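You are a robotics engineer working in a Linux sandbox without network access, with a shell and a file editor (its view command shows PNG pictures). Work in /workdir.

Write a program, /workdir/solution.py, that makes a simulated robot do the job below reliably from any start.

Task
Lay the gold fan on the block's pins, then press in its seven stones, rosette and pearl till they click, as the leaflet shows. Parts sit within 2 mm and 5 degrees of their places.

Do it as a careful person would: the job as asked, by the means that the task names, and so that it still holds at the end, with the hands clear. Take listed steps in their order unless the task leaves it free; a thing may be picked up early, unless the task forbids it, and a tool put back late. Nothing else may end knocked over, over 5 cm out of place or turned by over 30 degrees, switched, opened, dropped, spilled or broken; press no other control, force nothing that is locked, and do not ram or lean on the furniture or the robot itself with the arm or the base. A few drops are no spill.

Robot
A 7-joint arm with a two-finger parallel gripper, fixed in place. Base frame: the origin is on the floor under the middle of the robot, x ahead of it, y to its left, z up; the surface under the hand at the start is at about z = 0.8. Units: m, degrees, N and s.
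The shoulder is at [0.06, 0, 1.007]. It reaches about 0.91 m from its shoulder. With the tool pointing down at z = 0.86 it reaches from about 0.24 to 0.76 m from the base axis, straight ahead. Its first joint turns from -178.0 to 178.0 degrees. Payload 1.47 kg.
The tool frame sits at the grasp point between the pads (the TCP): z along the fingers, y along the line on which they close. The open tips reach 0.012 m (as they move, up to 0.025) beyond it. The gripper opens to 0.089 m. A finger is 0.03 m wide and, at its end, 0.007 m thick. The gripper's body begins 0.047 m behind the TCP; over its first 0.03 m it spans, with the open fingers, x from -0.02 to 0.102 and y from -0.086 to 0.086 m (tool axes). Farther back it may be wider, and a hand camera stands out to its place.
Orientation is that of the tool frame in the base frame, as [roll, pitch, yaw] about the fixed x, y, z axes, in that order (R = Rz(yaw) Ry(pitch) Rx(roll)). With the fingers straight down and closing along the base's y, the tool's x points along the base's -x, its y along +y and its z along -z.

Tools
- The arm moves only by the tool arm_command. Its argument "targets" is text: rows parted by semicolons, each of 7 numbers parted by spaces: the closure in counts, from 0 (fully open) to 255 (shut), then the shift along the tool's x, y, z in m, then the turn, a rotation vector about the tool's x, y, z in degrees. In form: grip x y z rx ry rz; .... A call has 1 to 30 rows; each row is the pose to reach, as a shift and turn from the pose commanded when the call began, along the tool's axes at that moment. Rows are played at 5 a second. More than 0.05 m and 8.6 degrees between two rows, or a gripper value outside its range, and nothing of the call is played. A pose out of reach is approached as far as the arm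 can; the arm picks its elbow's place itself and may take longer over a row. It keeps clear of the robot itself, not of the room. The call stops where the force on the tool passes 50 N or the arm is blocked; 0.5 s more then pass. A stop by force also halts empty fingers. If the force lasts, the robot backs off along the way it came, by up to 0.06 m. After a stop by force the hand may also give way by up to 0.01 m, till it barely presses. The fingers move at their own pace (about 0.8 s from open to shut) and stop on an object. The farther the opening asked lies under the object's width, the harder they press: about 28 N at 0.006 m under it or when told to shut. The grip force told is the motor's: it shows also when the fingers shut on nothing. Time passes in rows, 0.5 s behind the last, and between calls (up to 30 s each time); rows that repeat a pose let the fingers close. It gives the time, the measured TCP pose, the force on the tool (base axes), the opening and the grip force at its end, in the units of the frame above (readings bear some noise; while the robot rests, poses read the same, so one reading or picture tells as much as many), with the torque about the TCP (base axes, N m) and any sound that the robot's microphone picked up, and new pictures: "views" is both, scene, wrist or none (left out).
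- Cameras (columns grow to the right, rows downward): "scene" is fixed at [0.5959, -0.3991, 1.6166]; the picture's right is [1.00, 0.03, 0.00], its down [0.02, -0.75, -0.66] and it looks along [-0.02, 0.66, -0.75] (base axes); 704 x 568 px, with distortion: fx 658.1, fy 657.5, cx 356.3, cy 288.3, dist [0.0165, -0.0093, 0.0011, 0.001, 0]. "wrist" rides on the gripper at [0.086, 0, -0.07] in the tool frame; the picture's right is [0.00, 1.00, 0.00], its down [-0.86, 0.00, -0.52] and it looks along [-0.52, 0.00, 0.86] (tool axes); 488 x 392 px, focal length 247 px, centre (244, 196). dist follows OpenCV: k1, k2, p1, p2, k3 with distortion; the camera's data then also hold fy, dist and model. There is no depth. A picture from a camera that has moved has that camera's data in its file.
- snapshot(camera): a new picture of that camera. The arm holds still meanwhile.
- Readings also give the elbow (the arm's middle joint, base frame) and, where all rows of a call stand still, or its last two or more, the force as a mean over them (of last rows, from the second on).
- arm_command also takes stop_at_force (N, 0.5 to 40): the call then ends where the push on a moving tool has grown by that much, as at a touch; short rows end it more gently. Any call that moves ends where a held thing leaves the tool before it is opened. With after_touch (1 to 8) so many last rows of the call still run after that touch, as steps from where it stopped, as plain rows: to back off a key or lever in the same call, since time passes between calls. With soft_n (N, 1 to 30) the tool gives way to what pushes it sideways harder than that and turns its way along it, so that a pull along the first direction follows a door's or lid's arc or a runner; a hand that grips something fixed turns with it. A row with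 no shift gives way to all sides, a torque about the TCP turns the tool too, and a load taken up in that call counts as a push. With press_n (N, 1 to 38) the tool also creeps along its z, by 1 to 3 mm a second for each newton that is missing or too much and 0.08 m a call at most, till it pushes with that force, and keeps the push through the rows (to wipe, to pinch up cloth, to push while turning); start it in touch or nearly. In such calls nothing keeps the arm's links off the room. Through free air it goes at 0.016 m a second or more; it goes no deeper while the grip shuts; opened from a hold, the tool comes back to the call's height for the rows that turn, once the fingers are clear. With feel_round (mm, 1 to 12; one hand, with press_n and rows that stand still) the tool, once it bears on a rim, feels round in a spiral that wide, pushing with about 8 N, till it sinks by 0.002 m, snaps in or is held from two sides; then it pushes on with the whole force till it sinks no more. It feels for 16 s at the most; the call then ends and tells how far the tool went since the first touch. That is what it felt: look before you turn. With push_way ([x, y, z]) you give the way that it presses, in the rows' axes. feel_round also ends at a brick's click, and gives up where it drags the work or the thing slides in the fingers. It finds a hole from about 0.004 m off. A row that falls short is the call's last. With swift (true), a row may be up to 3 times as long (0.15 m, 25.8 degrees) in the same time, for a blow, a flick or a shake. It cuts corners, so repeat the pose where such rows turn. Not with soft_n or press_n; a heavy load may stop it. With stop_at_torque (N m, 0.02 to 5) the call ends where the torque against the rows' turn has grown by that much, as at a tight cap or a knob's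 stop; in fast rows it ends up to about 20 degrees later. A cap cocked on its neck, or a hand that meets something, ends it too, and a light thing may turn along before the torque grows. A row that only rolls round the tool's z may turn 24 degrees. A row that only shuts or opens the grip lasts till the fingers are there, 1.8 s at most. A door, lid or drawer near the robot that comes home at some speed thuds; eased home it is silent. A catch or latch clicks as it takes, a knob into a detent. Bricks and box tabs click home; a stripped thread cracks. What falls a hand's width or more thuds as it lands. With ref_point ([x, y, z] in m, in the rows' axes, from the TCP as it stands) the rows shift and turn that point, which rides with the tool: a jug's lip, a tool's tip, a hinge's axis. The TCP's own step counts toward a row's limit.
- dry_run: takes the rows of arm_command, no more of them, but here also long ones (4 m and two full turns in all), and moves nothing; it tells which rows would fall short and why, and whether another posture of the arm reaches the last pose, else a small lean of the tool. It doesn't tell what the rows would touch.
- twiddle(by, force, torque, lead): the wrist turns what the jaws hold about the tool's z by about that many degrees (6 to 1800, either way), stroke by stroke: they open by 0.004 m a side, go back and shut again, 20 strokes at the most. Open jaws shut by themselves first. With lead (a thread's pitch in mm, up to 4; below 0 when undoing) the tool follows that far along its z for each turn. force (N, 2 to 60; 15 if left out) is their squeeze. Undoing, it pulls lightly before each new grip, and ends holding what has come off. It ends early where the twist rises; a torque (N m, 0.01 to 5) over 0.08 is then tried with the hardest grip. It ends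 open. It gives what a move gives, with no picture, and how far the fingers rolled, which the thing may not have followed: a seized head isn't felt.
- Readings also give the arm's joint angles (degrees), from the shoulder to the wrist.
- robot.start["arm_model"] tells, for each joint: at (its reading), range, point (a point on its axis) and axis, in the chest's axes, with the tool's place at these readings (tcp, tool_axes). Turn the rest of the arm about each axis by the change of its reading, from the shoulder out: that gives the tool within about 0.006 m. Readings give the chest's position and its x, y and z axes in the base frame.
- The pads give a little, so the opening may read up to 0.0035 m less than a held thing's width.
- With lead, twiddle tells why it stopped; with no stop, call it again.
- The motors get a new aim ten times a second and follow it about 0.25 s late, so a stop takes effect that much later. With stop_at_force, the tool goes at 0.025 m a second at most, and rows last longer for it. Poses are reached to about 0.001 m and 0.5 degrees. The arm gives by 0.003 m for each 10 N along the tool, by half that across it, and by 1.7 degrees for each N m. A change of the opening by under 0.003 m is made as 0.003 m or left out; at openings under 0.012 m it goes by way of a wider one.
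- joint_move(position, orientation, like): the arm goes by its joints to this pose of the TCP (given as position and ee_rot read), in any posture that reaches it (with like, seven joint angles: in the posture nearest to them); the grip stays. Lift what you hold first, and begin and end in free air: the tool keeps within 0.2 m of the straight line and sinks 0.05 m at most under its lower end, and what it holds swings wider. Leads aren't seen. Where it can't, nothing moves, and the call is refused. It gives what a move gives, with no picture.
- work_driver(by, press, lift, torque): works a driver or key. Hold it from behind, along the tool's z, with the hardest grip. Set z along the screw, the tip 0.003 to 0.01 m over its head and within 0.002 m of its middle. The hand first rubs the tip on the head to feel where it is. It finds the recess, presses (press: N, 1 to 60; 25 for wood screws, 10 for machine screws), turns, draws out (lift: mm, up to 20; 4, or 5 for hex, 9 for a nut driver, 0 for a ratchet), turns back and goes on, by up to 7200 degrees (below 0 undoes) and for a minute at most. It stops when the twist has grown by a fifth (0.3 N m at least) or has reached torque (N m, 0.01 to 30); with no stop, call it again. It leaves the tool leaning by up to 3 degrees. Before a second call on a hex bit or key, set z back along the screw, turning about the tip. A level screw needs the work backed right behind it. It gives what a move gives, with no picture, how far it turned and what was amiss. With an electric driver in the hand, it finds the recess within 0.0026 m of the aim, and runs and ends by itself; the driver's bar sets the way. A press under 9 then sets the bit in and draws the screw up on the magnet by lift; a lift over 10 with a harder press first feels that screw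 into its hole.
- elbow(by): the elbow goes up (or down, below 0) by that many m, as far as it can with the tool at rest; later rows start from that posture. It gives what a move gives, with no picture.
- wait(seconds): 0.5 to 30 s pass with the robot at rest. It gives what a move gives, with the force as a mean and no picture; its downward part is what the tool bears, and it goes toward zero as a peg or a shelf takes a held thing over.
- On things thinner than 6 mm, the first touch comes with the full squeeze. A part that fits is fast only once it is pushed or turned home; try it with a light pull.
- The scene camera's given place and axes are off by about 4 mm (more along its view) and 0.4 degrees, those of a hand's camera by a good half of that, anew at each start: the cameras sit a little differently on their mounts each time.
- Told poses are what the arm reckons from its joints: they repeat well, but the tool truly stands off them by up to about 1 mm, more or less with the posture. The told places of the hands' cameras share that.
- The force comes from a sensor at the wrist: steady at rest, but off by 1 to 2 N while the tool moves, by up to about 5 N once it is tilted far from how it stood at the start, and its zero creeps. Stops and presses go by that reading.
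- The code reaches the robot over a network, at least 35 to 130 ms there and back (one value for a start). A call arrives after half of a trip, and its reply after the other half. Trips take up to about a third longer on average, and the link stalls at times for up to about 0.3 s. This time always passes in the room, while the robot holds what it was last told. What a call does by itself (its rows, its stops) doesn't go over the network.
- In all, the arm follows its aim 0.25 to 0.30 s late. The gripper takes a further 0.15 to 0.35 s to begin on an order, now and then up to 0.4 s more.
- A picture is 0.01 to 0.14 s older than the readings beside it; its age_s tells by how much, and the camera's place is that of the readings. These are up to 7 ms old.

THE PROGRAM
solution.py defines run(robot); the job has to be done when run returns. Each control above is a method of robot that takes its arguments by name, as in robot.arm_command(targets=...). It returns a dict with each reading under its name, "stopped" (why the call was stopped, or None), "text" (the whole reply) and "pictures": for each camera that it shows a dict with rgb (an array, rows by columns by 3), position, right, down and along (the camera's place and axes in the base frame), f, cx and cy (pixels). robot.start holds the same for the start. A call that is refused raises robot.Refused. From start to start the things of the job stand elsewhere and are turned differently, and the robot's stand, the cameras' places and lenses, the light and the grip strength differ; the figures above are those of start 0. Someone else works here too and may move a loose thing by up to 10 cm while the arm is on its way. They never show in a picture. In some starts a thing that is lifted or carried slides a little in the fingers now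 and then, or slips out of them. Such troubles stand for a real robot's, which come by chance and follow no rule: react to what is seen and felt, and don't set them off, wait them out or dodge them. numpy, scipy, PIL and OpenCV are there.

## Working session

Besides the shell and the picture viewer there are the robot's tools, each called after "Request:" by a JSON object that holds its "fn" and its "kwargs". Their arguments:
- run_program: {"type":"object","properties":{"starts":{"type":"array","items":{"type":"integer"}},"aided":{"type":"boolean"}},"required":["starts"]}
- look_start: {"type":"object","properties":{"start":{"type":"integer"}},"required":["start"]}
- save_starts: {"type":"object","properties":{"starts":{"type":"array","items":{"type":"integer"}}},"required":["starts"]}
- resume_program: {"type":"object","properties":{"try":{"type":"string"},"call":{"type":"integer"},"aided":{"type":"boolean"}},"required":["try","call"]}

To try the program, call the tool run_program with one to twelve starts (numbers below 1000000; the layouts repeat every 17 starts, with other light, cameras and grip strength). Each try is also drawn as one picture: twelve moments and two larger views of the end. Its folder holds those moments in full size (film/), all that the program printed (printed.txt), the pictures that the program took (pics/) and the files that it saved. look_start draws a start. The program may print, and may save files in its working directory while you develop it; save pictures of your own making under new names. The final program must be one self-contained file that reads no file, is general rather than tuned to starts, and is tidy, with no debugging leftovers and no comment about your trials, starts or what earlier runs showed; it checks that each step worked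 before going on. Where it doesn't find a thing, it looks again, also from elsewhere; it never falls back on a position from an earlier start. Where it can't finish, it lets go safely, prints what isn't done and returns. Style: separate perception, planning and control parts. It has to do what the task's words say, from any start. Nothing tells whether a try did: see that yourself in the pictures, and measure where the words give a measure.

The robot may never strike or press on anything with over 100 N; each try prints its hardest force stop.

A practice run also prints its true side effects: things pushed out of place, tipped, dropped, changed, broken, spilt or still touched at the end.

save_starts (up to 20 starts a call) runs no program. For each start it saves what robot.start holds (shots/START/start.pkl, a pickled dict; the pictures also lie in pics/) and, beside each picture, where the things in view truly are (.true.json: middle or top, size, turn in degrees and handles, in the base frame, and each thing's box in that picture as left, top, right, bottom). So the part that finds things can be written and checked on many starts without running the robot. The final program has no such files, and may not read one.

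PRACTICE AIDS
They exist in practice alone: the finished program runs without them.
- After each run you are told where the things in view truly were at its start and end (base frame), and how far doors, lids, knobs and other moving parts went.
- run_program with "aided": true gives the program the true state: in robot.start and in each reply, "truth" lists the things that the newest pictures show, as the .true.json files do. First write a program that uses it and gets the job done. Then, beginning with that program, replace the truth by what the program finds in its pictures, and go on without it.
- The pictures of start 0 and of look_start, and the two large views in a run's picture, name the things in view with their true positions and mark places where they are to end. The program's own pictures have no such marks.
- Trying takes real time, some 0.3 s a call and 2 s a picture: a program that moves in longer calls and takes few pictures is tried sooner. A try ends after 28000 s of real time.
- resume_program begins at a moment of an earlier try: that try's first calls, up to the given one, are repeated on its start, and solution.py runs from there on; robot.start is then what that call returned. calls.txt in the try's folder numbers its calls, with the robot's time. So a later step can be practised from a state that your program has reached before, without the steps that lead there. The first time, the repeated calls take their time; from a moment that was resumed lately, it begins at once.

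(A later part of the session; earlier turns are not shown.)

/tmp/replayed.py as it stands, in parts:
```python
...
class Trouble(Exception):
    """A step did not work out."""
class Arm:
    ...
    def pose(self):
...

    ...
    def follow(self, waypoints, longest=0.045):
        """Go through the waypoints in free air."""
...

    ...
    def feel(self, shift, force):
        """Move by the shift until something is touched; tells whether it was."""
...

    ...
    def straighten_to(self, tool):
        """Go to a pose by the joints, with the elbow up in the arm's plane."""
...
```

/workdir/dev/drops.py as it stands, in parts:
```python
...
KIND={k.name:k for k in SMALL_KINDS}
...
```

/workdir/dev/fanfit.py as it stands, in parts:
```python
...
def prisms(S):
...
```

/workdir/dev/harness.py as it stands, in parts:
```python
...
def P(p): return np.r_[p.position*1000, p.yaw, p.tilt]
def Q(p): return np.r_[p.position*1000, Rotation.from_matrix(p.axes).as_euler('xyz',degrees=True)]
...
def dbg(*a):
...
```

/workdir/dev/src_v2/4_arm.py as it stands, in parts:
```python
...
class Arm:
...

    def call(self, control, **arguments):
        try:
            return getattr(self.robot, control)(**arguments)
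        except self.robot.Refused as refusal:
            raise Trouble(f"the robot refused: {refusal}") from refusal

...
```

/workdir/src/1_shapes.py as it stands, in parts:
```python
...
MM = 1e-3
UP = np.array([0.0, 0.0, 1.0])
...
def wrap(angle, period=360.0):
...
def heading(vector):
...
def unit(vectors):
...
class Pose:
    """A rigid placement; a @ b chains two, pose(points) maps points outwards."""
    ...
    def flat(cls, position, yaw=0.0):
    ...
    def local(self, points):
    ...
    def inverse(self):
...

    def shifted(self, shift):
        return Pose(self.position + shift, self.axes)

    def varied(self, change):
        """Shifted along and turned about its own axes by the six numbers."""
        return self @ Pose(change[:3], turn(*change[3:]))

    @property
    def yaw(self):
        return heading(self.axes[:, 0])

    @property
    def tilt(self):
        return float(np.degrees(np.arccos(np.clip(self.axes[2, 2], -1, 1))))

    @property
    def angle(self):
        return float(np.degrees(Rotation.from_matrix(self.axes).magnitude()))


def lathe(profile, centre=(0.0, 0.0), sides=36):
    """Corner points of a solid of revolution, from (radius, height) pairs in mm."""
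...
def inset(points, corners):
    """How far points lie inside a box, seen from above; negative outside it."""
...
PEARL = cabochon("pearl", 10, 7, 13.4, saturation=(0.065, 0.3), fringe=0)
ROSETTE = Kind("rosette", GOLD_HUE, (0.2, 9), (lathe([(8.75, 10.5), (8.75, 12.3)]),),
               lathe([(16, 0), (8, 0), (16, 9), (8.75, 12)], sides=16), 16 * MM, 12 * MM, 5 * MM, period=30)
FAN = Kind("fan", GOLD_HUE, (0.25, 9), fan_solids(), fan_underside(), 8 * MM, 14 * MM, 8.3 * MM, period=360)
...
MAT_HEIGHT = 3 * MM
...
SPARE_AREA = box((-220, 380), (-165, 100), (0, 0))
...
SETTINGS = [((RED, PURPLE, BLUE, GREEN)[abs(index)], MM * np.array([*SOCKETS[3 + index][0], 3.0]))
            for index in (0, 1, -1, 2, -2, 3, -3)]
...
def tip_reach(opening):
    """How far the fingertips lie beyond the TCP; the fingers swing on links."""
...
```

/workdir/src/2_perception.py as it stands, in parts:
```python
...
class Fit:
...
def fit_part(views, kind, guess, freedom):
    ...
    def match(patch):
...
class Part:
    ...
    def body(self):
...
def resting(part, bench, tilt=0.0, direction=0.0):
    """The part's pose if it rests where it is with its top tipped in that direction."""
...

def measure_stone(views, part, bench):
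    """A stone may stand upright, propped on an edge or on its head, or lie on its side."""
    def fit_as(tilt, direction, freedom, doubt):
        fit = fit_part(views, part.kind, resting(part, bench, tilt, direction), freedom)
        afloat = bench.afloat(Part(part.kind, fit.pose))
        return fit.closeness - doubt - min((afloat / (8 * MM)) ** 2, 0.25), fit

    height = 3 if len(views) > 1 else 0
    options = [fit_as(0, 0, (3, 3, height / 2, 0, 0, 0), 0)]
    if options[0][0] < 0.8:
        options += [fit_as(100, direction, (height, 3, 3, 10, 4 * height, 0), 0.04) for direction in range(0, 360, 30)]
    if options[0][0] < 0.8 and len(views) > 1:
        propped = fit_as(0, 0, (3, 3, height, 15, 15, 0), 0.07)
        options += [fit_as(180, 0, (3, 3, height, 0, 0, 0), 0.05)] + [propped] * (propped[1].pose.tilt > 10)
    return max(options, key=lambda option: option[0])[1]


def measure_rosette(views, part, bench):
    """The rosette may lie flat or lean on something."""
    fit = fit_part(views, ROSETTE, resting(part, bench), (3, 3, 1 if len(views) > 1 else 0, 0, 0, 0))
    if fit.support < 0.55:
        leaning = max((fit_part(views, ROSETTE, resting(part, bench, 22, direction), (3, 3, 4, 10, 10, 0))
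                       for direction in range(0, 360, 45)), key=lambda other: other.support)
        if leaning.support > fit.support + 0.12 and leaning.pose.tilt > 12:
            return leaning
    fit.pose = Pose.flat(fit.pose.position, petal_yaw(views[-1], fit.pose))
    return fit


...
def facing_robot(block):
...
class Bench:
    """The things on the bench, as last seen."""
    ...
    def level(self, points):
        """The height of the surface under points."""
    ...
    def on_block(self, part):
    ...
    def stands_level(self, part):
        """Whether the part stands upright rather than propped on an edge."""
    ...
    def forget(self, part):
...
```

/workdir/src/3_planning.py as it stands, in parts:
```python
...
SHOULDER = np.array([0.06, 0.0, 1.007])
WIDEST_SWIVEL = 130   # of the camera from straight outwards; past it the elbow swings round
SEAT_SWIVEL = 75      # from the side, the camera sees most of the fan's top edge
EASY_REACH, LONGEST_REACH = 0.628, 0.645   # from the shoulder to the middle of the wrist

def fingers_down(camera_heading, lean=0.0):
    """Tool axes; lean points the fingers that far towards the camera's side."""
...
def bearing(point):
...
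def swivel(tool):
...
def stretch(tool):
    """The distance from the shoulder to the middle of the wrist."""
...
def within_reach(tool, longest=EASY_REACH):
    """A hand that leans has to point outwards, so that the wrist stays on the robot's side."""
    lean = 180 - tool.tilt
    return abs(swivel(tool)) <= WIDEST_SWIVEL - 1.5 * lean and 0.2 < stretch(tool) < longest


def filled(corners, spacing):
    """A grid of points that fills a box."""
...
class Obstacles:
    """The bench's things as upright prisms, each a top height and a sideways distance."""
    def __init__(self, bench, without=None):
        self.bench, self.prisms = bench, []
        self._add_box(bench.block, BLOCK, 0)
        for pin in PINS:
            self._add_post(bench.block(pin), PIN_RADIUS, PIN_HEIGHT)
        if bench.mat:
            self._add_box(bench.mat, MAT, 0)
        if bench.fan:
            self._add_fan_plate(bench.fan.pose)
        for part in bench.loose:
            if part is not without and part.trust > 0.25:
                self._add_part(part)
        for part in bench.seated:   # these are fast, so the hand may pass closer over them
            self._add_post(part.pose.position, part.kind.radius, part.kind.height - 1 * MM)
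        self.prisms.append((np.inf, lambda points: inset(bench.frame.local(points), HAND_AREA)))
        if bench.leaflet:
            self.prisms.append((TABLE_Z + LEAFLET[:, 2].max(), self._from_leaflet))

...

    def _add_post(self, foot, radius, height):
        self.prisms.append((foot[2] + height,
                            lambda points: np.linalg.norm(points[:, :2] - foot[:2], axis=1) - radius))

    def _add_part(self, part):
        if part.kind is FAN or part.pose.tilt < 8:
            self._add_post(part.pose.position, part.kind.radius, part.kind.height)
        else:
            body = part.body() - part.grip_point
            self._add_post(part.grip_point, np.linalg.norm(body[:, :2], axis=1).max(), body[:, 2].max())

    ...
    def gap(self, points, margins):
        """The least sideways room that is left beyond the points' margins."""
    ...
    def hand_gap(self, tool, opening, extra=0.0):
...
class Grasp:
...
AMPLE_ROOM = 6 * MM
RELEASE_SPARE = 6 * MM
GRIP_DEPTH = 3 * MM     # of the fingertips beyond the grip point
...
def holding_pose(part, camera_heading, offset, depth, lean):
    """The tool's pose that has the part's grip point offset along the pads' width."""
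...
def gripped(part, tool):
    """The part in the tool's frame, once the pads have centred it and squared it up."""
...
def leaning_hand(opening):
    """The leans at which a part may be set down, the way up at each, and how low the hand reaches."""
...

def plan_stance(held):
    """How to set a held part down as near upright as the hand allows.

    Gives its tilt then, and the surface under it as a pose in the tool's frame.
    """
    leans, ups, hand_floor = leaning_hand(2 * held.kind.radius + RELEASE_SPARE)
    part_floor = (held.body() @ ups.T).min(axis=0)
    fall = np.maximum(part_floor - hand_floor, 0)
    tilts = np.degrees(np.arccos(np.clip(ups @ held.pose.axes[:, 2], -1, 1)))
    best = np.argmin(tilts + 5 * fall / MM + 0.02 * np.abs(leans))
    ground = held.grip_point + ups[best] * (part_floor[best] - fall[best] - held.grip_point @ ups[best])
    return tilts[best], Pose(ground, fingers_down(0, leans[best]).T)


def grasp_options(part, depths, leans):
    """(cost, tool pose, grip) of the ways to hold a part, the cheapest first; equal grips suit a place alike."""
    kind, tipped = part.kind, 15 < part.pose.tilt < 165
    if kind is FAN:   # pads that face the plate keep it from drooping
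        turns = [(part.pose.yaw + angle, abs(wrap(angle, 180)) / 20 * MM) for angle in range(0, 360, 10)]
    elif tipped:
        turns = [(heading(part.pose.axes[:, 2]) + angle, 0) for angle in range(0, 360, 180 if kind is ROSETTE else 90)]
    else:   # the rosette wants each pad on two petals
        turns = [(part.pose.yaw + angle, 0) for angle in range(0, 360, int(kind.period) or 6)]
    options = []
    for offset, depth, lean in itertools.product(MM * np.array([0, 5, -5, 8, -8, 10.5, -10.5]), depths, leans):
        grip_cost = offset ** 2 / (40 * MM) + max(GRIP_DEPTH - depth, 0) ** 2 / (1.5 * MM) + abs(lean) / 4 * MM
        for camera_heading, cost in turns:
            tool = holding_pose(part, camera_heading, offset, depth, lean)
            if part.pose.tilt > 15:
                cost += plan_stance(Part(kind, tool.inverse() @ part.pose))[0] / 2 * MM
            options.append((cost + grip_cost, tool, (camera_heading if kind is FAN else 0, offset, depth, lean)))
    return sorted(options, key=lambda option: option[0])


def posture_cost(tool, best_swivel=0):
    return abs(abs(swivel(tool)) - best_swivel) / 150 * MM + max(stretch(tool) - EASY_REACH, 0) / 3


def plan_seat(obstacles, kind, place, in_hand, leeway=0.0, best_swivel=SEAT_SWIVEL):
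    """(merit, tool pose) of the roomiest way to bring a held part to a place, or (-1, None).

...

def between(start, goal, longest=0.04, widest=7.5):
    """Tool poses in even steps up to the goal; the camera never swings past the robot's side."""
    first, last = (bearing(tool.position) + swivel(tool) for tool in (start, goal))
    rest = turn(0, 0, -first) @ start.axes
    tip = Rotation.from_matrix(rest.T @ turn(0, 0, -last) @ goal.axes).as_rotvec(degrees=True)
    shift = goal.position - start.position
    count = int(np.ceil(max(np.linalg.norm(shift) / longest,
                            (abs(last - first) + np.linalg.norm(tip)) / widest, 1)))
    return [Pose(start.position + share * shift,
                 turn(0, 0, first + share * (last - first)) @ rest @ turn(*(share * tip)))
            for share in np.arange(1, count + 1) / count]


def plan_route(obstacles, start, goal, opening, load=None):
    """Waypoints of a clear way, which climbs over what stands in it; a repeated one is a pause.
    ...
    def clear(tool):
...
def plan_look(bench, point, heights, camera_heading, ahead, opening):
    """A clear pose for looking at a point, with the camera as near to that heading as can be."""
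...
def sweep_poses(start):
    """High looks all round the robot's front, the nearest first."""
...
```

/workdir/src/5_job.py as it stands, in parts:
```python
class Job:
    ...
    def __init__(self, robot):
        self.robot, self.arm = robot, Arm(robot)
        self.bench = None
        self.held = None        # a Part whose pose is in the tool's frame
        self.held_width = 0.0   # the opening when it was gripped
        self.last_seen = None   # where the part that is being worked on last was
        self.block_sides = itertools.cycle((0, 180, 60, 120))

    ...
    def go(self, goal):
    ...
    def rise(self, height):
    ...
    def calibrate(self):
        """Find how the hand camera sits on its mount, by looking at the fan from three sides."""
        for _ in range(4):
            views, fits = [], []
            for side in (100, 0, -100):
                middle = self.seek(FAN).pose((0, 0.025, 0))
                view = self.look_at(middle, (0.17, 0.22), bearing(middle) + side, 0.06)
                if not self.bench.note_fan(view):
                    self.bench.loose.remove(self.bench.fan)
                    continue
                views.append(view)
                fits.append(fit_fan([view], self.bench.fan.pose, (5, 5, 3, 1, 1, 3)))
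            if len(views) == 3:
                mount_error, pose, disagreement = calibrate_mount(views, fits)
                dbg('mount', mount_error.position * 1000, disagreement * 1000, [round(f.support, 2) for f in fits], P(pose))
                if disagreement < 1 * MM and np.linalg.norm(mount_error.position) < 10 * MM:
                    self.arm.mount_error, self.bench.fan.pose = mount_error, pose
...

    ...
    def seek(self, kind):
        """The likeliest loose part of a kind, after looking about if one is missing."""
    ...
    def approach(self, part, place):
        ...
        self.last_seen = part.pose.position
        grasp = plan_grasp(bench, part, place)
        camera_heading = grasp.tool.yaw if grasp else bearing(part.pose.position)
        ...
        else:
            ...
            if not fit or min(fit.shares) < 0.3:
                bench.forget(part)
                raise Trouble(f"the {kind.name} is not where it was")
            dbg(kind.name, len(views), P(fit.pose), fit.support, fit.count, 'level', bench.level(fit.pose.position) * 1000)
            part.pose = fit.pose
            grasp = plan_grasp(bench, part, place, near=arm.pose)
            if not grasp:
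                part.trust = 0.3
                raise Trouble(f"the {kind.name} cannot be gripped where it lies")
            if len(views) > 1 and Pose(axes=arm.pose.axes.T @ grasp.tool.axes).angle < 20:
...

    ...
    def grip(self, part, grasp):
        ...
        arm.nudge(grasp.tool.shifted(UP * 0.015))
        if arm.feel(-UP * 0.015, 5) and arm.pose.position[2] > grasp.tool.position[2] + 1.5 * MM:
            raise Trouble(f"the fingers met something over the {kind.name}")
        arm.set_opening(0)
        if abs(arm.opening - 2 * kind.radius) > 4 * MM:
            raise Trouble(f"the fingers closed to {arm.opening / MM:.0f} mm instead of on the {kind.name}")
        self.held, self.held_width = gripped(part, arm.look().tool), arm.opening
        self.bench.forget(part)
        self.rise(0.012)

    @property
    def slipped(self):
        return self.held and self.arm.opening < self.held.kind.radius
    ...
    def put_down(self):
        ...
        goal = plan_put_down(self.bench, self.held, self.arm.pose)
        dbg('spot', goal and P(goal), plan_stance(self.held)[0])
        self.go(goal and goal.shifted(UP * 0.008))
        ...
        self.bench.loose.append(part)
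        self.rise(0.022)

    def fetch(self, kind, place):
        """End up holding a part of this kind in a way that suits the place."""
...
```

```bash
cd /workdir && cat > dev/ed.py <<'E'
def sub(f,a,b):
    s=open(f).read(); assert s.count(a)==1,(f,a,s.count(a)); open(f,'w').write(s.replace(a,b))
def between(f,a,b,new):
    s=open(f).read(); i=s.index(a); j=s.index(b,i); open(f,'w').write(s[:i]+new+s[j:])
S,Pe,Pl,A,J=['/workdir/src/%s.py'%n for n in ('1_shapes','2_perception','3_planning','4_arm','5_job')]
E
python3 - <<'E'
exec(open('dev/ed.py').read())
between(Pe,'def measure_stone(','def measure_rosette(','''def measure_stone(views, part, bench):
    """A stone may stand upright, propped on an edge or on its head, or lie on its side or its shoulder."""
    def fit_as(tilt, direction, freedom, doubt):
        fit = fit_part(views, part.kind, resting(part, bench, tilt, direction), freedom)
        afloat = bench.afloat(Part(part.kind, fit.pose))
        return fit.closeness - doubt - min((afloat / (8 * MM)) ** 2, 0.25), fit

    def best(options):
        return max(options, key=lambda option: option[0])

    height = 3 if len(views) > 1 else 0
    options = [fit_as(0, 0, (3, 3, height / 3, 0, 0, 0), 0)]
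    if options[0][0] < 0.8:
        free = (height, 3, 3, 10, 0, 0)
        lying = best(fit_as(100, direction, free, 0) for direction in range(0, 360, 30))[1]
        options += [fit_as(tilt, heading(lying.pose.axes[:, 2]), free, 0.04) for tilt in (90, 112)]
    if options[0][0] < 0.8 and height:
        options += [fit_as(tilt, 0, (3, 3, height, 0, 0, 0), doubt) for tilt, doubt in ((0, 0.02), (180, 0.06))]
        propped = fit_as(0, 0, (3, 3, height, 15, 15, 0), 0.07)
        options += [propped] if propped[1].pose.tilt > 10 else []
    return best(options)[1]


''')

# ---- planning
sub(Pl,'''SEAT_SWIVEL = 75      # from the side, the camera sees most of the fan's top edge
''','''SIDE_SWIVEL = 70      # here the camera sees the fan best, and the hand can lean far without the wrist flipping
''')
sub(Pl,'''    """A hand that leans has to point outwards, so that the wrist stays on the robot's side."""
    lean = 180 - tool.tilt
    return abs(swivel(tool)) <= WIDEST_SWIVEL - 1.5 * lean and 0.2 < stretch(tool) < longest''','''    """The more the hand leans, the less it may swivel, so that the wrist stays on the robot's side."""
    lean = 180 - tool.tilt
    return abs(swivel(tool)) <= WIDEST_SWIVEL - lean and 0.2 < stretch(tool) < longest''')
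between(Pl,'def plan_stance(','def between(','''def plan_stance(held):
    """How to set a held part down: so that it stands or, failing that, so that it lies on its side.

    Gives the cost of that, and the surface under it as a pose in the tool's frame.
    """
    leans, ups, hand_floor = leaning_hand(2 * held.kind.radius + RELEASE_SPARE)
    part_floor = (held.body() @ ups.T).min(axis=0)
    fall = np.maximum(part_floor - hand_floor, 0)
    tilts = np.degrees(np.arccos(np.clip(ups @ held.pose.axes[:, 2], -1, 1)))
    costs = MM * (np.interp(tilts, (0, 33, 45, 80, 100, 130), (0, 6, 20, 15, 17, 40)) + 0.02 * np.abs(leans)) + fall
    best = np.argmin(costs)
    ground = held.grip_point + ups[best] * (part_floor[best] - fall[best] - held.grip_point @ ups[best])
    return costs[best], Pose(ground, fingers_down(0, leans[best]).T)


def grasp_turns(part):
    """(camera heading, cost) of the ways to turn the hand on a part."""
    if part.kind is FAN:   # pads that face the plate keep it from drooping
        return [(part.pose.yaw + angle, abs(wrap(angle, 180)) / 20 * MM) for angle in range(0, 360, 10)]
    if 15 < part.pose.tilt < 165:   # a pad on either side of it is best
        return [(heading(part.pose.axes[:, 2]) + angle, min(abs(wrap(angle, 180)), 30) / 10 * MM)
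                for angle in range(0, 360, 180 if part.kind is ROSETTE else 15)]
    return [(part.pose.yaw + angle, 0)   # the rosette wants each pad on two petals
            for angle in range(0, 360, int(part.kind.period) or 6)]


def grasp_options(part, depths, leans, righting):
    """(cost, tool pose, grip) of the ways to hold a part, the cheapest first; equal grips suit a place alike.

    righting says that the way in which it can then be set down counts too.
    """
    options = []
    for offset, depth, lean in itertools.product(MM * np.array([0, 5, -5, 8, -8, 10.5, -10.5]), depths, leans):
        grip_cost = offset ** 2 / (40 * MM) + (max(depths) - depth) ** 2 / (5 * MM) + abs(lean) / 6 * MM
        for camera_heading, cost in grasp_turns(part):
            tool = holding_pose(part, camera_heading, offset, depth, lean)
            if righting:
                cost += plan_stance(Part(part.kind, tool.inverse() @ part.pose))[0]
            options.append((cost + grip_cost, tool, (camera_heading if part.kind is FAN else 0, offset, depth, lean)))
    return sorted(options, key=lambda option: option[0])


def posture_cost(tool, best_swivels=(0,)):
    off = min(abs(swivel(tool) - best) for best in best_swivels)
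    return off / 150 * MM + max(stretch(tool) - EASY_REACH, 0) / 3


def plan_seat(obstacles, kind, place, in_hand, leeway=0.0, best_swivels=(SIDE_SWIVEL, -SIDE_SWIVEL)):
    """(merit, tool pose) of the roomiest way to bring a held part to a place, or (-1, None).

    leeway is the room that is kept spare, for a part that comes to sit differently in the fingers.
    """
    best = (-1.0, None)
    tools = [place @ Pose.flat((0, 0, 0), angle) @ in_hand.inverse()
             for angle in range(0, 360, int(kind.period) or 6)]
    for cost, tool in sorted(((posture_cost(tool, best_swivels), tool) for tool in tools), key=lambda pair: pair[0]):
        if AMPLE_ROOM - cost > best[0] and within_reach(tool.shifted(UP * 0.02), LONGEST_REACH - 4 * leeway):
            room = min(obstacles.hand_gap(tool, 2 * kind.radius + spare) for spare in (0, RELEASE_SPARE))
            merit = min(room, AMPLE_ROOM) - cost
            if room > leeway - 0.7 * MM and merit > best[0]:
                best = (merit, tool)
    return best


def best_grasp(obstacles, part, place, options, dislike):
    """The roomiest of the options that also lets the part be brought to the place, if there is one."""
    best, best_merit, at_place = None, -0.5, {}
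    for cost, tool, grip in options:
        if AMPLE_ROOM - cost <= best_merit:
            break
        cost += posture_cost(tool) + dislike(tool)
        if AMPLE_ROOM - cost <= best_merit or not (within_reach(tool) and within_reach(tool.shifted(UP * 0.05))):
            continue
        width = 2 * part.kind.radius
        if part.kind is not FAN and part.pose.tilt > 15:
            width = max(width, 2 * np.abs(tool.local(part.body())[:, 1]).max())
        if obstacles.hand_gap(tool, width) < 0:
            continue
        gaps = [(obstacles.hand_gap(tool, width + spare), spare) for spare in (12 * MM, 8 * MM, 5 * MM)]
        room, spare = max((min(gap + MM, spare / 2) if gap > 0 else -1, spare) for gap, spare in gaps)
        if place and room - cost > best_merit:
            if grip not in at_place:
                at_place[grip] = plan_seat(obstacles, part.kind, place, tool.inverse() @ part.pose, 0.7 * MM)[0]
            room = min(room, at_place[grip] + 2 * MM)
        if room - cost > best_merit:
            best, best_merit = Grasp(tool, width + spare, bool(place)), room - cost
    return best


def plan_grasp(bench, part, place, misses, near=None):
    """A grasp that suits the place or, failing that, one to move the part to a better spot.

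    misses are the tool poses of grasps that have just failed, and near is one to prefer.
    """
    def dislike(tool):
        like_misses = sum(abs(wrap(tool.yaw - miss.yaw, 180)) < 20 for miss in misses)
        return like_misses * 3 * MM + (1 * MM if near and abs(wrap(tool.yaw - near.yaw)) > 4 else 0)

    obstacles, grasp = Obstacles(bench, without=part), None
    in_the_open = part.kind is FAN or not bench.on_block(part)
    if in_the_open and bench.stands_level(part) and not misses:
        upright = Pose(place.position + UP * 0.05, fingers_down(bearing(place.position)))
        leans = (0,) if stretch(upright) < LONGEST_REACH else (0, 4, 8, 12)
        grasp = best_grasp(obstacles, part, place, grasp_options(part, (GRIP_DEPTH,), leans, False), dislike)
    if grasp:
        return grasp
    leans = (0, 8, 14, 20, 26, 33) + ((-6, -12, -20) if part.pose.tilt > 15 else ())
    options = grasp_options(part, MM * np.array([6, 4.5, 3, 2]), leans, in_the_open and part.pose.tilt > 15)
    return best_grasp(obstacles, part, None, options, dislike)


def plan_put_down(bench, held, tool):
    """The tool's pose that sets the held part on the nearest level, open spot, or None.

    A part that will lie is left with its top to the side, from where it can be stood up next.
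    """
    obstacles, stance = Obstacles(bench), plan_stance(held)[1]
    top = stance.inverse() @ held.pose
    if top.tilt > 45:
        best_swivels = [wrap(side - heading(top.axes[:, 2])) for side in (SIDE_SWIVEL, -SIDE_SWIVEL)]
    else:
        best_swivels = [np.copysign(SIDE_SWIVEL if stance.tilt < 165 else 0, swivel(tool))]
    spots = bench.frame(filled(SPARE_AREA, (10, 10, 1)))
    spots = spots[np.argsort(np.linalg.norm((spots - tool(held.grip_point))[:, :2], axis=1))]
    spots[:, 2] = bench.level(spots)
    sole = stance.local(held.body()) * (1, 1, 0)
    for room, yaw in itertools.product((1.3, 1.1), (tool.yaw, bearing(tool.position))):
        around = lathe([(radius, 0) for radius in np.linspace(0, 25 * room ** 2, 5)], sides=16)
        for spot in spots[spots[:, 2] < bench.block.position[2]]:
            place = Pose.flat(spot, yaw)
            points, farther = place(np.vstack([sole * room, around]) + UP * MM), spot + unit(spot - SHOULDER) * 0.01
            if (within_reach(Pose(farther + UP * 0.1, fingers_down(bearing(spot))))
                    and inset(bench.frame.local(points), SPARE_AREA).min() > -0.02 * (held.kind is FAN)
                    and (held.kind is FAN or np.ptp(bench.level(place(sole * 1.5 * room))) == 0)
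                    and obstacles.gap(points + UP * MAT_HEIGHT, np.zeros(len(points))) > 2 * MM):
                goal = plan_seat(obstacles, held.kind, place, stance, 5 * MM, best_swivels)[1]
                if goal and (stance.tilt > 150 or abs(swivel(goal) - best_swivels[0]) < 20):
                    return goal
    return None


''')

# ---- control
sub(A,'''    def call(self, control''','''    @property
    def twisted(self):
        """Whether the wrist has flipped into its other posture, in which it reaches less far."""
        roll, bend = self.reading["joint angles"][4:6]
        return abs(roll) > 90 or bend < 0

    def call(self, control''')
sub(J,'''        self.block_sides =''','''        self.misses = []        # the tool poses of the grasps that have failed since the last good one
        self.block_sides =''')
sub(J,'plan_grasp(bench, part, place)','plan_grasp(bench, part, place, self.misses)')
sub(J,'plan_grasp(bench, part, place, near=arm.pose)','plan_grasp(bench, part, place, self.misses, near=arm.pose)')
sub(J,'''                part.trust = 0.3
''','''                bench.forget(part)
''')
sub(J,'''        if arm.feel(-UP * 0.015, 5) and arm.pose.position[2] > grasp.tool.position[2] + 1.5 * MM:
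''','''        self.misses.append(grasp.tool)
        if arm.feel(-UP * 0.015, 5) and arm.pose.local(part.grip_point)[2] > tip_reach(2 * kind.radius) - 1.5 * MM:
''')
sub(J,'''        self.rise(0.012)

    @property''','''        self.rise(0.012)
        self.misses.clear()

    @property''')
sub(J,'''> 4 * MM:
            raise Trouble(f"the fingers closed''','''> 4.5 * MM:
            raise Trouble(f"the fingers closed''')
sub(J,'''        dbg('spot', goal and P(goal), plan_stance(self.held)[0])''','''        dbg('spot', goal and P(goal), goal and swivel(goal), plan_stance(self.held)[0] * 1000, (plan_stance(self.held)[1].inverse() @ self.held.pose).tilt)''')
sub(J,'''        self.rise(0.022)

    def fetch''','''        dbg('joints', self.arm.reading['joint angles'])
        self.rise(0.022)
        self.go(plan_look(self.bench, part.pose.position, (0.14, 0.18, 0.24), goal.yaw, 0.015, self.arm.opening))

    def untwist(self):
        if self.arm.twisted:
            dbg('untwist', self.arm.reading['joint angles'])
            high = next(sweep_poses(self.arm.pose.position))
            self.arm.follow([self.arm.pose.shifted(UP * 0.1), high])
            self.arm.straighten_to(high)

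    def fetch''')
sub(J,'''        for _ in range(4):
            part = self.seek(kind)''','''        for _ in range(6):
            self.untwist()
            part = self.seek(kind)''')
E
python3 dev/t10.py '025_*' old | grep "BAD\|NOT\|^[0-9]*$"
```

```text
020_start24 [] pearl        tilt   0 z 841 | tilt   0 err [ 0.3  0.3 -5.3] sh [0.64] | tilt 180 err [ 0.9  0.9 -5.3] sh [0.94 0.85] False BAD
020_start33 [] purple stone tilt  12 z 829 | tilt   0 err [-1.2 -1.1 -1.3] sh [0.93] | tilt   0 err [-1.1 -0.9  0.5] sh [0.87 0.64] True BAD
025_start47 [241, 243] green stone  tilt  90 z 829 | tilt   0 err [-1.4 -0.5  2. ] sh [0.66] | tilt 112 err [-1.4 -0.2  1.7] sh [0.62 0.67] False BAD
025_start47 [251, 253] green stone  tilt  90 z 829 | tilt   0 err [-1.9 -0.2  2. ] sh [0.71] | tilt   0 err [-1.9 -0.2  2. ] sh [0.69 0.53] True BAD
025_start48 [123, 125] purple stone tilt   0 z 834 | tilt 112 err [-0.3 -0.5 -1.8] sh [0.66] | tilt 180 err [-0.1  1.  -2.3] sh [0.99 0.34] False BAD
025_start51 [136, 140] blue stone   tilt  16 z 809 | tilt   0 err [-0.8 -0.6 -1.7] sh [0.91] | tilt   0 err [-0.5 -0.3  0.9] sh [0.75 0.57] False BAD
137
```

```bash
cd /workdir && python3 - <<'E'
exec(open('dev/ed.py').read())
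sub(Pl,'''    for room, yaw in itertools.product((1.3, 1.1), (tool.yaw, bearing(tool.position))):''','''    for room, yaw in itertools.product((1.3, 1.1), (tool.yaw, bearing(tool.position))):''')
sub(Pl,'''                if goal and (stance.tilt > 150 or abs(swivel(goal) - best_swivels[0]) < 20):''','''                if goal and (stance.tilt > 150 or room < 1.2 or abs(swivel(goal) - best_swivels[0]) < 20):''')
E
cat > dev/t11.py <<'E'
exec(open('/workdir/dev/drops.py').read())
import re,time,random
def nums(s): return np.array(s.split(),float)
def mkbench(run):
    L=open(run+'/dbg.txt').read().splitlines(); parts=[]
    for l in L:
        m=re.match(r'\[\d+\] block \[([^\]]*)\]',l)
        if m and not parts: v=nums(m.group(1)); b=Bench(Pose.flat(v[:3]/1000,v[3]))
        m=re.match(r'\[\d+\] leaflet \[([^\]]*)\] mat \[([^\]]*)\]',l)
        if m: b.leaflet=b.frame@Pose(nums(m.group(1))/1000); b.mat=b.frame@Pose(nums(m.group(2))/1000)
        m=re.match(r'\[\d+\] (\w+(?: stone)?) 2 \[([^\]]*)\]',l)
        if m and m.group(1)!='fan': last=Part(KIND[m.group(1)],Pose.flat(nums(m.group(2))[:3]/1000,nums(m.group(2))[3]))
        if '] high' in l: parts.append(last)
    return b,parts[-9:]
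rnd=random.Random(int(sys.argv[1])); runs=sorted(glob.glob('/workdir/runs/024_*'))
for it in range(int(sys.argv[2])):
    run=rnd.choice(runs); b,parts=mkbench(run); i=rnd.randrange(9); kind,spot=SETTINGS[i]
    b.seated=[Part(FAN,b.block)]+[Part(k,b.block@Pose(s)) for k,s in SETTINGS[:i]]; b.loose=parts[i+1:]
    place=b.block@Pose(spot)
    while True:
        if rnd.random()<.5: p=place.position+[rnd.gauss(0,.025),rnd.gauss(0,.025),0]
        else: u=rnd.random(); p=place.position*u+parts[i].pose.position*(1-u)+[rnd.gauss(0,.02),rnd.gauss(0,.02),0]
        tilt=0 if kind is ROSETTE else rnd.choice([0,90,90,90,112,180])
        part=Part(kind,Pose(p)); part.pose=resting(part,b,tilt,rnd.uniform(0,360))
        lv=b.level(part.body()*.8+.2*part.grip_point)
        if np.ptp(lv)<.0005 and all(np.linalg.norm((o.pose.position-part.grip_point)[:2])>o.kind.radius+kind.radius for o in b.loose+b.seated[1:] if not(o.kind is ROSETTE and kind is PEARL and 0)): break
    s='%s %-12s tilt %3d at %s:'%(run[-7:],kind.name,tilt,(b.block.local(part.grip_point)*1000).round()); t0=time.process_time(); ok=False
    for rd in range(6):
        b.loose.append(part); g=plan_grasp(b,part,place,[]); b.forget(part)
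        if not g: s+=' NO GRASP'; break
        if g.direct: ok=True; break
        held=gripped(part,g.tool); tool=g.tool.shifted(UP*.012); gp=g.tool.local(part.grip_point)*1000
        s+=' g(sw%.0f l%.0f o%.0f d%.1f)'%(swivel(g.tool),(180-g.tool.tilt)*np.sign(g.tool.axes[2,0]),gp[0],tip_reach(2*kind.radius)*1000-gp[2])
        goal=plan_put_down(b,held,tool)
        if not goal: s+=' NO SPOT'; break
        if plan_route(Obstacles(b),tool,goal.shifted(UP*.008),2*kind.radius,held.body()) is None: s+=' NO ROUTE'; break
        part=Part(kind,goal@held.pose); t=part.pose.tilt
        s+=' p(sw%.0f l%.0f t%.0f f%.0f far%.0f)'%(swivel(goal),(180-goal.tilt)*np.sign(goal.axes[2,0]),t,(part.bottom-b.level(part.grip_point))*1000,np.linalg.norm(goal.position-tool.position)*1000)
        part.pose=resting(part,b,0 if t<38 else 90 if t<102 else 112 if t<140 else 180,heading(part.pose.axes[:,2]))
    print('ok ' if ok else 'BAD',s,'%.0fs'%(time.process_time()-t0),flush=True)
E
export OMP_NUM_THREADS=1 OPENBLAS_NUM_THREADS=1; (timeout 500 python3 dev/t11.py 1 22 > /tmp/o1 2>&1 &  timeout 500 python3 dev/t11.py 2 22 > /tmp/o2 2>&1; wait); cat /tmp/o1 /tmp/o2
```

```text
ok  start37 purple stone tilt 180 at [41. 66.  7.]: g(sw-41 l0 o5 d6.0) p(sw109 l0 t180 f0 far62) g(sw-11 l-12 o-5 d2.0) p(sw59 l58 t110 f3 far48) g(sw57 l0 o-5 d4.5) p(sw71 l32 t80 f1 far16) g(sw69 l0 o-8 d6.0) p(sw53 l58 t32 f-0 far28) 4s
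ok  start38 purple stone tilt  90 at [57. 65.  8.]: g(sw-25 l0 o5 d6.0) p(sw-110 l-10 t80 f0 far63) g(sw69 l0 o-8 d6.0) p(sw65 l58 t32 f0 far27) 1s
ok  start36 green stone  tilt 180 at [34. 13. 10.]: g(sw-22 l0 o0 d3.0) p(sw71 l0 t180 f0 far108) g(sw70 l-6 o-10 d2.0) p(sw52 l58 t116 f0 far88) g(sw50 l0 o-8 d4.5) p(sw69 l32 t80 f1 far15) g(sw68 l0 o-8 d4.5) p(sw52 l58 t32 f0 far24) 7s
ok  start43 green stone  tilt  90 at [-73.  13.   6.]: g(sw84 l-20 o8 d3.0) p(sw-96 l-30 t80 f-0 far118) g(sw82 l0 o-8 d4.5) p(sw51 l58 t32 f0 far50) 4s
ok  start43 green stone  tilt  90 at [-351.  118.  -11.]: g(sw-116 l-6 o-8 d3.0) p(sw-53 l58 t26 f0 far42) 2s
ok  start40 pearl        tilt 180 at [-98.  31. -14.]: g(sw-65 l20 o-10 d3.0) p(sw-113 l0 t160 f0 far80) g(sw53 l-6 o-11 d2.0) p(sw68 l58 t116 f0 far29) g(sw65 l0 o-8 d4.5) p(sw70 l32 t80 f1 far41) g(sw68 l0 o-8 d6.0) p(sw71 l58 t32 f0 far23) 8s
ok  start37 pearl        tilt  90 at [-163.  152.  -10.]: g(sw-122 l-6 o-8 d3.0) p(sw-71 l58 t26 f0 far27) 1s
ok  start44 green stone  tilt 112 at [-100.  206.  -14.]: g(sw-90 l0 o8 d4.5) p(sw-98 l-32 t80 f1 far111) g(sw81 l0 o-8 d4.5) p(sw71 l58 t32 f0 far22) 3s
ok  start39 pearl        tilt  90 at [-310.   90.  -10.]: g(sw88 l-6 o-8 d3.0) p(sw72 l58 t26 f0 far31) 1s
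ok  start36 purple stone tilt  90 at [-146.   79.   -9.]: g(sw116 l-6 o-8 d4.5) p(sw59 l58 t26 f0 far85) 1s
BAD start35 blue stone   tilt  90 at [-73. -19.   7.]: NO GRASP 1s
ok  start45 green stone  tilt 112 at [-267.   81.  -11.]: g(sw-45 l0 o8 d4.5) p(sw-97 l-32 t80 f1 far21) g(sw82 l0 o-8 d4.5) p(sw72 l58 t32 f0 far24) 2s
ok  start43 red stone    tilt   0 at [  6. 211. -12.]: 0s
ok  start39 blue stone   tilt   0 at [-207.   86.   -9.]: 1s
ok  start38 rosette      tilt   0 at [-174.  129.  -12.]: 0s
ok  start41 blue stone   tilt 112 at [16. 25. 11.]: g(sw-29 l0 o-11 d6.0) p(sw112 l-13 t100 f5 far122) g(sw-65 l0 o-8 d6.0) p(sw-62 l58 t32 f0 far23) 3s
ok  start40 green stone  tilt 112 at [-191.   93.  -11.]: g(sw75 l0 o8 d4.5) p(sw-93 l-32 t80 f1 far9) g(sw86 l0 o-8 d4.5) p(sw70 l58 t32 f0 far24) 2s
ok  start40 green stone  tilt 112 at [-64.  61.   6.]: g(sw83 l0 o5 d4.5) p(sw-69 l12 t100 f3 far74) g(sw-67 l0 o-8 d4.5) p(sw-69 l58 t32 f0 far24) 2s
BAD start45 pearl        tilt  90 at [-14.  20.  11.]: NO GRASP 2s
ok  start44 rosette      tilt   0 at [ 3. 21.  9.]: g(sw-5 l0 o-10 d3.0) p(sw-5 l0 t0 f0 far111) 1s
ok  start39 red stone    tilt   0 at [-231.  172.   -9.]: 0s
ok  start44 green stone  tilt 112 at [-73.  11.   6.]: g(sw107 l-6 o11 d4.5) p(sw-96 l-32 t86 f0 far102) g(sw83 l0 o-8 d4.5) p(sw68 l58 t32 f0 far32) 4s
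ok  start35 purple stone tilt 112 at [61. 52.  8.]: g(sw-68 l0 o8 d6.0) p(sw-68 l12 t100 f3 far78) g(sw-66 l0 o-8 d6.0) p(sw-53 l58 t32 f0 far91) 5s
BAD start43 rosette      tilt   0 at [-123.   46.  -15.]: NO GRASP 0s
ok  start38 red stone    tilt  90 at [ 9. 24. 13.]: g(sw-54 l0 o5 d6.0) p(sw72 l10 t80 f-0 far106) g(sw71 l0 o-5 d4.5) p(sw60 l58 t32 f0 far18) 1s
ok  start45 pearl        tilt  90 at [-127.  102.  -10.]: g(sw32 l-6 o-8 d3.0) p(sw72 l58 t26 f0 far39) 1s
ok  start41 rosette      tilt   0 at [-102.   87.  -15.]: 0s
ok  start40 rosette      tilt   0 at [-95. 167. -15.]: 0s
ok  start42 blue stone   tilt   0 at [35.  9. 12.]: g(sw52 l0 o-5 d6.0) p(sw2 l0 t0 f0 far99) 1s
ok  start38 purple stone tilt  90 at [-16. -19.   8.]: g(sw-31 l8 o-8 d3.0) p(sw-67 l59 t39 f0 far159) g(sw-65 l0 o-8 d6.0) p(sw-67 l58 t32 f-0 far23) 2s
ok  start35 green stone  tilt  90 at [-45.  53.   6.]: g(sw47 l0 o10 d4.5) p(sw17 l0 t90 f0 far81) g(sw-72 l0 o-8 d4.5) p(sw-62 l58 t32 f0 far24) 3s
ok  start42 pearl        tilt  90 at [-134.  100.  -10.]: g(sw43 l0 o0 d4.5) p(sw109 l-10 t80 f0 far12) g(sw-70 l0 o-8 d6.0) p(sw-53 l58 t32 f0 far34) 1s
ok  start39 red stone    tilt  90 at [ 8. 26. 13.]: g(sw-41 l0 o5 d6.0) p(sw-108 l-10 t80 f0 far113) g(sw71 l0 o-5 d4.5) p(sw51 l58 t32 f0 far50) 1s
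ok  start46 red stone    tilt 112 at [-152.  105.   -8.]: g(sw-122 l0 o5 d4.5) p(sw-97 l-32 t80 f0 far15) g(sw82 l0 o-5 d4.5) p(sw72 l58 t32 f0 far25) 1s
ok  start44 green stone  tilt 180 at [-54.  89. -14.]: g(sw2 l0 o10 d4.5) p(sw69 l0 t180 f0 far33) g(sw1 l-6 o-11 d2.0) p(sw67 l58 t116 f0 far61) g(sw65 l0 o-8 d4.5) p(sw72 l32 t80 f1 far15) g(sw71 l0 o-8 d4.5) p(sw67 l58 t32 f0 far24) 7s
ok  start38 green stone  tilt   0 at [-70.  55.   8.]: g(sw33 l0 o0 d6.0) p(sw3 l0 t0 f0 far77) 1s
ok  start36 green stone  tilt 112 at [-54. 140. -14.]: g(sw-7 l0 o8 d4.5) p(sw-98 l-32 t80 f1 far73) g(sw81 l0 o-8 d4.5) p(sw53 l58 t32 f0 far42) 4s
ok  start35 blue stone   tilt  90 at [-2. 18. 11.]: g(sw3 l0 o-8 d4.5) p(sw21 l0 t90 f0 far114) g(sw-68 l0 o-8 d6.0) p(sw-64 l58 t32 f-0 far23) 2s
ok  start38 purple stone tilt  90 at [-46.  87. -11.]: g(sw1 l0 o10 d6.0) p(sw20 l0 t90 f0 far40) g(sw-70 l0 o-8 d6.0) p(sw-72 l58 t32 f0 far23) 3s
ok  start39 purple stone tilt 180 at [  1. 135. -12.]: g(sw1 l-12 o-5 d2.0) p(sw56 l58 t110 f3 far72) g(sw54 l0 o-5 d4.5) p(sw72 l32 t80 f1 far12) g(sw70 l0 o-8 d6.0) p(sw50 l58 t32 f0 far39) 3s
ok  start39 green stone  tilt  90 at [-58. 110. -13.]: g(sw46 l0 o0 d4.5) p(sw54 l58 t32 f6 far51) 1s
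ok  start42 blue stone   tilt 180 at [-122.   50.  -13.]: g(sw13 l33 o-8 d2.0) p(sw-96 l-32 t115 f8 far59) g(sw81 l0 o-8 d4.5) p(sw70 l32 t80 f0 far15) g(sw69 l0 o-8 d6.0) p(sw72 l58 t32 f-0 far91) 7s
ok  start36 purple stone tilt   0 at [-19.  97. -12.]: 0s
ok  start39 green stone  tilt  90 at [-60.  52.   6.]: g(sw40 l0 o8 d4.5) p(sw71 l2 t88 f0 far77) g(sw69 l0 o-8 d4.5) p(sw53 l58 t32 f0 far39) 2s
```

```bash
cd /workdir && python3 - <<'E'
exec(open('dev/ed.py').read())
sub(Pl,'''        for part in bench.seated:   # these are fast, so the hand may pass closer over them
            self._add_post(part.pose.position, part.kind.radius, part.kind.height - 1 * MM)
''','''        for part in bench.seated:   # these are fast, so the hand may pass closer over them
            dome = 0 if part.kind in (FAN, ROSETTE) else 0.8 * part.kind.radius
            self._add_post(part.pose.position, part.kind.radius, part.kind.height - 1 * MM, dome)
''')
between(Pl,'    def _add_post(','    def _add_part(','''    def _add_post(self, foot, radius, height, dome=0.0):
        def from_post(points):
            up = np.clip((points[:, 2] - foot[2] - height - 2 * MM) / dome + 1, 0, 1) if dome else 0
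            return np.linalg.norm(points[:, :2] - foot[:2], axis=1) - radius * np.sqrt(1 - up ** 2)

        self.prisms.append((foot[2] + height, from_post))

''')
E
cat > /tmp/a.py <<'E'
import sys; sys.argv=['',1,0]
exec(open('/workdir/dev/t11.py').read())
for run,i,p,tilt in (('35',3,(-73,-19),90),('45',8,(-14,20),90),('43',7,(-123,46),0)):
    b,parts=mkbench('/workdir/runs/024_start'+run); kind,spot=SETTINGS[i]
    b.seated=[Part(FAN,b.block)]+[Part(k,b.block@Pose(s)) for k,s in SETTINGS[:i]]; b.loose=parts[i+1:]
    print([(o.kind.name,(b.block.local(o.pose.position)*1000).round()) for o in b.loose], b.block.position)
    for d in range(0,360,45):
        part=Part(kind,Pose(b.block(np.r_[p,0]/1000))); part.pose=resting(part,b,tilt,d)
        g=plan_grasp(b,part,b.block@Pose(spot),[])
        print(run,d,g and (Q(g.tool),g.opening,g.tool.local(part.grip_point)*1000))
E
python3 /tmp/a.py
```

```text
[('blue stone', array([ -8., 188., -20.])), ('green stone', array([-173.,   84.,  -17.])), ('green stone', array([-407.,  219.,  -20.])), ('rosette', array([-330.,  115.,  -17.])), ('pearl', array([-185.,  121.,  -17.]))] [0.56 0.48 0.82]
35 0 None
35 45 None
35 90 None
35 135 None
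35 180 None
35 225 None
35 270 None
35 315 None
[] [0.45 0.51 0.82]
45 0 None
45 45 None
45 90 None
45 135 None
45 180 None
45 225 None
45 270 None
45 315 None
[('pearl', array([-324.,   59.,  -20.]))] [0.45 0.44 0.82]
43 0 None
43 45 None
43 90 None
43 135 None
43 180 None
43 225 None
43 270 None
43 315 None
```

```bash
cd /workdir && cat > /tmp/a.py <<'E'
import sys; sys.argv=['',1,0]
exec(open('/workdir/dev/t11.py').read())
for run,i,p,tilt in (('35',3,(-73,-19),90),('45',8,(-14,20),90),('43',7,(-123,46),0)):
    b,parts=mkbench('/workdir/runs/024_start'+run); kind,spot=SETTINGS[i]
    b.seated=[Part(FAN,b.block)]+[Part(k,b.block@Pose(s)) for k,s in SETTINGS[:i]]; b.loose=parts[i+1:]
    part=Part(kind,Pose(b.block(np.r_[p,0]/1000))); part.pose=resting(part,b,tilt,0)
    print(P(b.block),part.grip_point, b.frame.local(part.grip_point), b.frame.local(b.leaflet.position))
    O=Obstacles(b); res=[]
    for cost,tool,grip in grasp_options(part,MM*np.array([3,2]),(0,8,14,20,26,33,-12,-20),False):
        res.append((O.hand_gap(tool,2*kind.radius+.005),within_reach(tool) and within_reach(tool.shifted(UP*.05)),round(swivel(tool)),round(stretch(tool.shifted(UP*.05)),3),grip[1:]))
    res.sort(key=lambda r:-r[0]); print(*res[:3],sep='\n'); print(*[r for r in res if r[1]][:3],sep='\n')
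E
python3 /tmp/a.py
```

```text
[560.79 476.34 820.   135.02   0.  ] [0.63 0.44 0.83] [0.07 0.07 0.01] [ 0.32  0.02 -0.02]
(np.float64(0.005177082147128994), False, 127, np.float64(0.602), (np.float64(0.005), np.float64(0.003), -20))
(np.float64(0.004911091153964332), False, 127, np.float64(0.602), (np.float64(0.005), np.float64(0.002), -20))
(np.float64(0.004286426865675557), False, 142, np.float64(0.585), (np.float64(0.005), np.float64(0.002), -20))
(np.float64(-0.004102425886142083), np.True_, 7, np.float64(0.516), (np.float64(-0.008), np.float64(0.002), 33))
(np.float64(-0.004995982297274772), np.True_, 7, np.float64(0.517), (np.float64(-0.008), np.float64(0.003), 33))
(np.float64(-0.005224802965537529), np.True_, 7, np.float64(0.518), (np.float64(-0.0105), np.float64(0.002), 33))
[454.65 511.23 820.   134.94   0.  ] [0.45 0.49 0.83] [0.01 0.03 0.01] [ 0.33  0.02 -0.02]
(np.float64(-0.0030046743136608227), False, -156, np.float64(0.625), (np.float64(-0.005), np.float64(0.002), 14))
(np.float64(-0.0032190589975809878), np.True_, 24, np.float64(0.617), (np.float64(0.005), np.float64(0.002), -12))
(np.float64(-0.0032697519964550734), np.True_, 24, np.float64(0.563), (np.float64(0.005), np.float64(0.002), 0))
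(np.float64(-0.0032190589975809878), np.True_, 24, np.float64(0.617), (np.float64(0.005), np.float64(0.002), -12))
(np.float64(-0.0032697519964550734), np.True_, 24, np.float64(0.563), (np.float64(0.005), np.float64(0.002), 0))
(np.float64(-0.003451109477534211), np.True_, 24, np.float64(0.616), (np.float64(0.005), np.float64(0.003), -12))
[454.67 440.62 820.   134.95   0.  ] [0.51 0.32 0.81] [ 0.12  0.   -0.01] [ 0.33  0.02 -0.02]
(np.float64(0.003739360088161587), False, 174, np.float64(0.404), (np.float64(0.008), np.float64(0.002), -20))
(np.float64(0.003136393542256779), False, 174, np.float64(0.441), (np.float64(0.008), np.float64(0.002), -12))
(np.float64(0.003133314688532591), False, 174, np.float64(0.406), (np.float64(0.0105), np.float64(0.002), -20))
(np.float64(-0.001496651820548946), np.True_, 25, np.float64(0.366), (np.float64(-0.0105), np.float64(0.002), 33))
(np.float64(-0.004014870094879212), np.True_, -6, np.float64(0.381), (np.float64(-0.0105), np.float64(0.002), 26))
(np.float64(-0.004051189997093019), np.True_, 24, np.float64(0.391), (np.float64(-0.0105), np.float64(0.002), 26))
```

```bash
cd /workdir && python3 - <<'E'
exec(open('dev/ed.py').read())
sub(Pl,'(0, 8, 14, 20, 26, 33) +','(0, 8, 14, 20, 26, 33, 42) +')
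sub('dev/t11.py','b=Bench(Pose.flat(v[:3]/1000,v[3]))','b=Bench(facing_robot(Pose.flat(v[:3]/1000,v[3])))')
E
export OMP_NUM_THREADS=1 OPENBLAS_NUM_THREADS=1; (timeout 550 python3 dev/t11.py 3 110 > /tmp/o1 2>&1 &  timeout 550 python3 dev/t11.py 4 110 > /tmp/o2 2>&1; wait); cat /tmp/o1 /tmp/o2 | wc -l; cat /tmp/o1 /tmp/o2 | grep -v "^ok"; cat /tmp/o1 /tmp/o2 | grep "[0-9][0-9]s$" | head
```

```text
220
BAD start43 rosette      tilt   0 at [139.   7. -15.]: NO GRASP 0s
BAD start39 green stone  tilt 112 at [ 425. -111.  -14.]: g(sw20 l0 o8 d4.5) NO ROUTE 1s
BAD start35 purple stone tilt 180 at [118.  30. -12.]: NO GRASP 5s
BAD start42 purple stone tilt  90 at [ 64. -44. -11.]: NO GRASP 3s
BAD start39 blue stone   tilt  90 at [ 89.  43. -12.]: NO GRASP 2s
BAD start40 purple stone tilt 180 at [ 335. -152.  -12.]: g(sw-98 l-12 o-5 d2.0) NO ROUTE 3s
BAD start39 rosette      tilt   0 at [16. 15.  9.]: NO GRASP 1s
BAD start46 green stone  tilt   0 at [ 10. -36. -12.]: NO GRASP 4s
BAD start42 blue stone   tilt 180 at [138.  29. -13.]: NO GRASP 6s
BAD start37 rosette      tilt   0 at [19. 21.  9.]: NO GRASP 1s
BAD start42 blue stone   tilt   0 at [130.  26. -12.]: NO GRASP 4s
BAD start37 blue stone   tilt  90 at [-20.  68.   7.]: g(sw20 l8 o-10 d4.5) NO ROUTE 1s
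BAD start39 purple stone tilt  90 at [-33.  90. -11.]: g(sw-2 l20 o-8 d4.5) NO ROUTE 1s
BAD start38 rosette      tilt   0 at [14. 22.  9.]: NO GRASP 1s
BAD start38 green stone  tilt   0 at [133.  21. -12.]: NO GRASP 4s
BAD start43 blue stone   tilt  90 at [-119.   60.  -12.]: g(sw4 l0 o-5 d4.5) NO ROUTE 3s
BAD start39 red stone    tilt 180 at [ 24.  88. -12.]: g(sw2 l20 o-10 d6.0) NO ROUTE 3s
BAD start41 purple stone tilt 180 at [112.  45. -12.]: NO GRASP 6s
BAD start46 rosette      tilt   0 at [373.   6. -15.]: NO GRASP 1s
BAD start37 red stone    tilt 180 at [ 92.  27. -12.]: NO GRASP 6s
BAD start37 blue stone   tilt   0 at [ 99.   8. -12.]: NO GRASP 5s
BAD start43 rosette      tilt   0 at [-25.  10.   9.]: g(sw35 l33 o-11 d2.0) NO SPOT 18s
BAD start45 purple stone tilt 112 at [-18.  68.   8.]: g(sw38 l0 o0 d2.0) p(sw105 l-21 t92 f0 far126) g(sw-73 l0 o-8 d6.0) NO ROUTE 2s
BAD start45 green stone  tilt  90 at [ 30. -37. -13.]: NO GRASP 2s
BAD start43 rosette      tilt   0 at [-25.  10.   9.]: g(sw35 l33 o-11 d2.0) NO SPOT 18s
ok  start38 purple stone tilt 180 at [ 90.  37. -12.]: g(sw-91 l26 o-10 d4.5) p(sw-108 l0 t154 f0 far106) g(sw70 l-12 o-5 d2.0) p(sw60 l58 t110 f3 far30) g(sw59 l0 o-5 d4.5) p(sw72 l32 t80 f1 far16) g(sw70 l0 o-8 d6.0) p(sw60 l58 t32 f0 far23) 10s
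```

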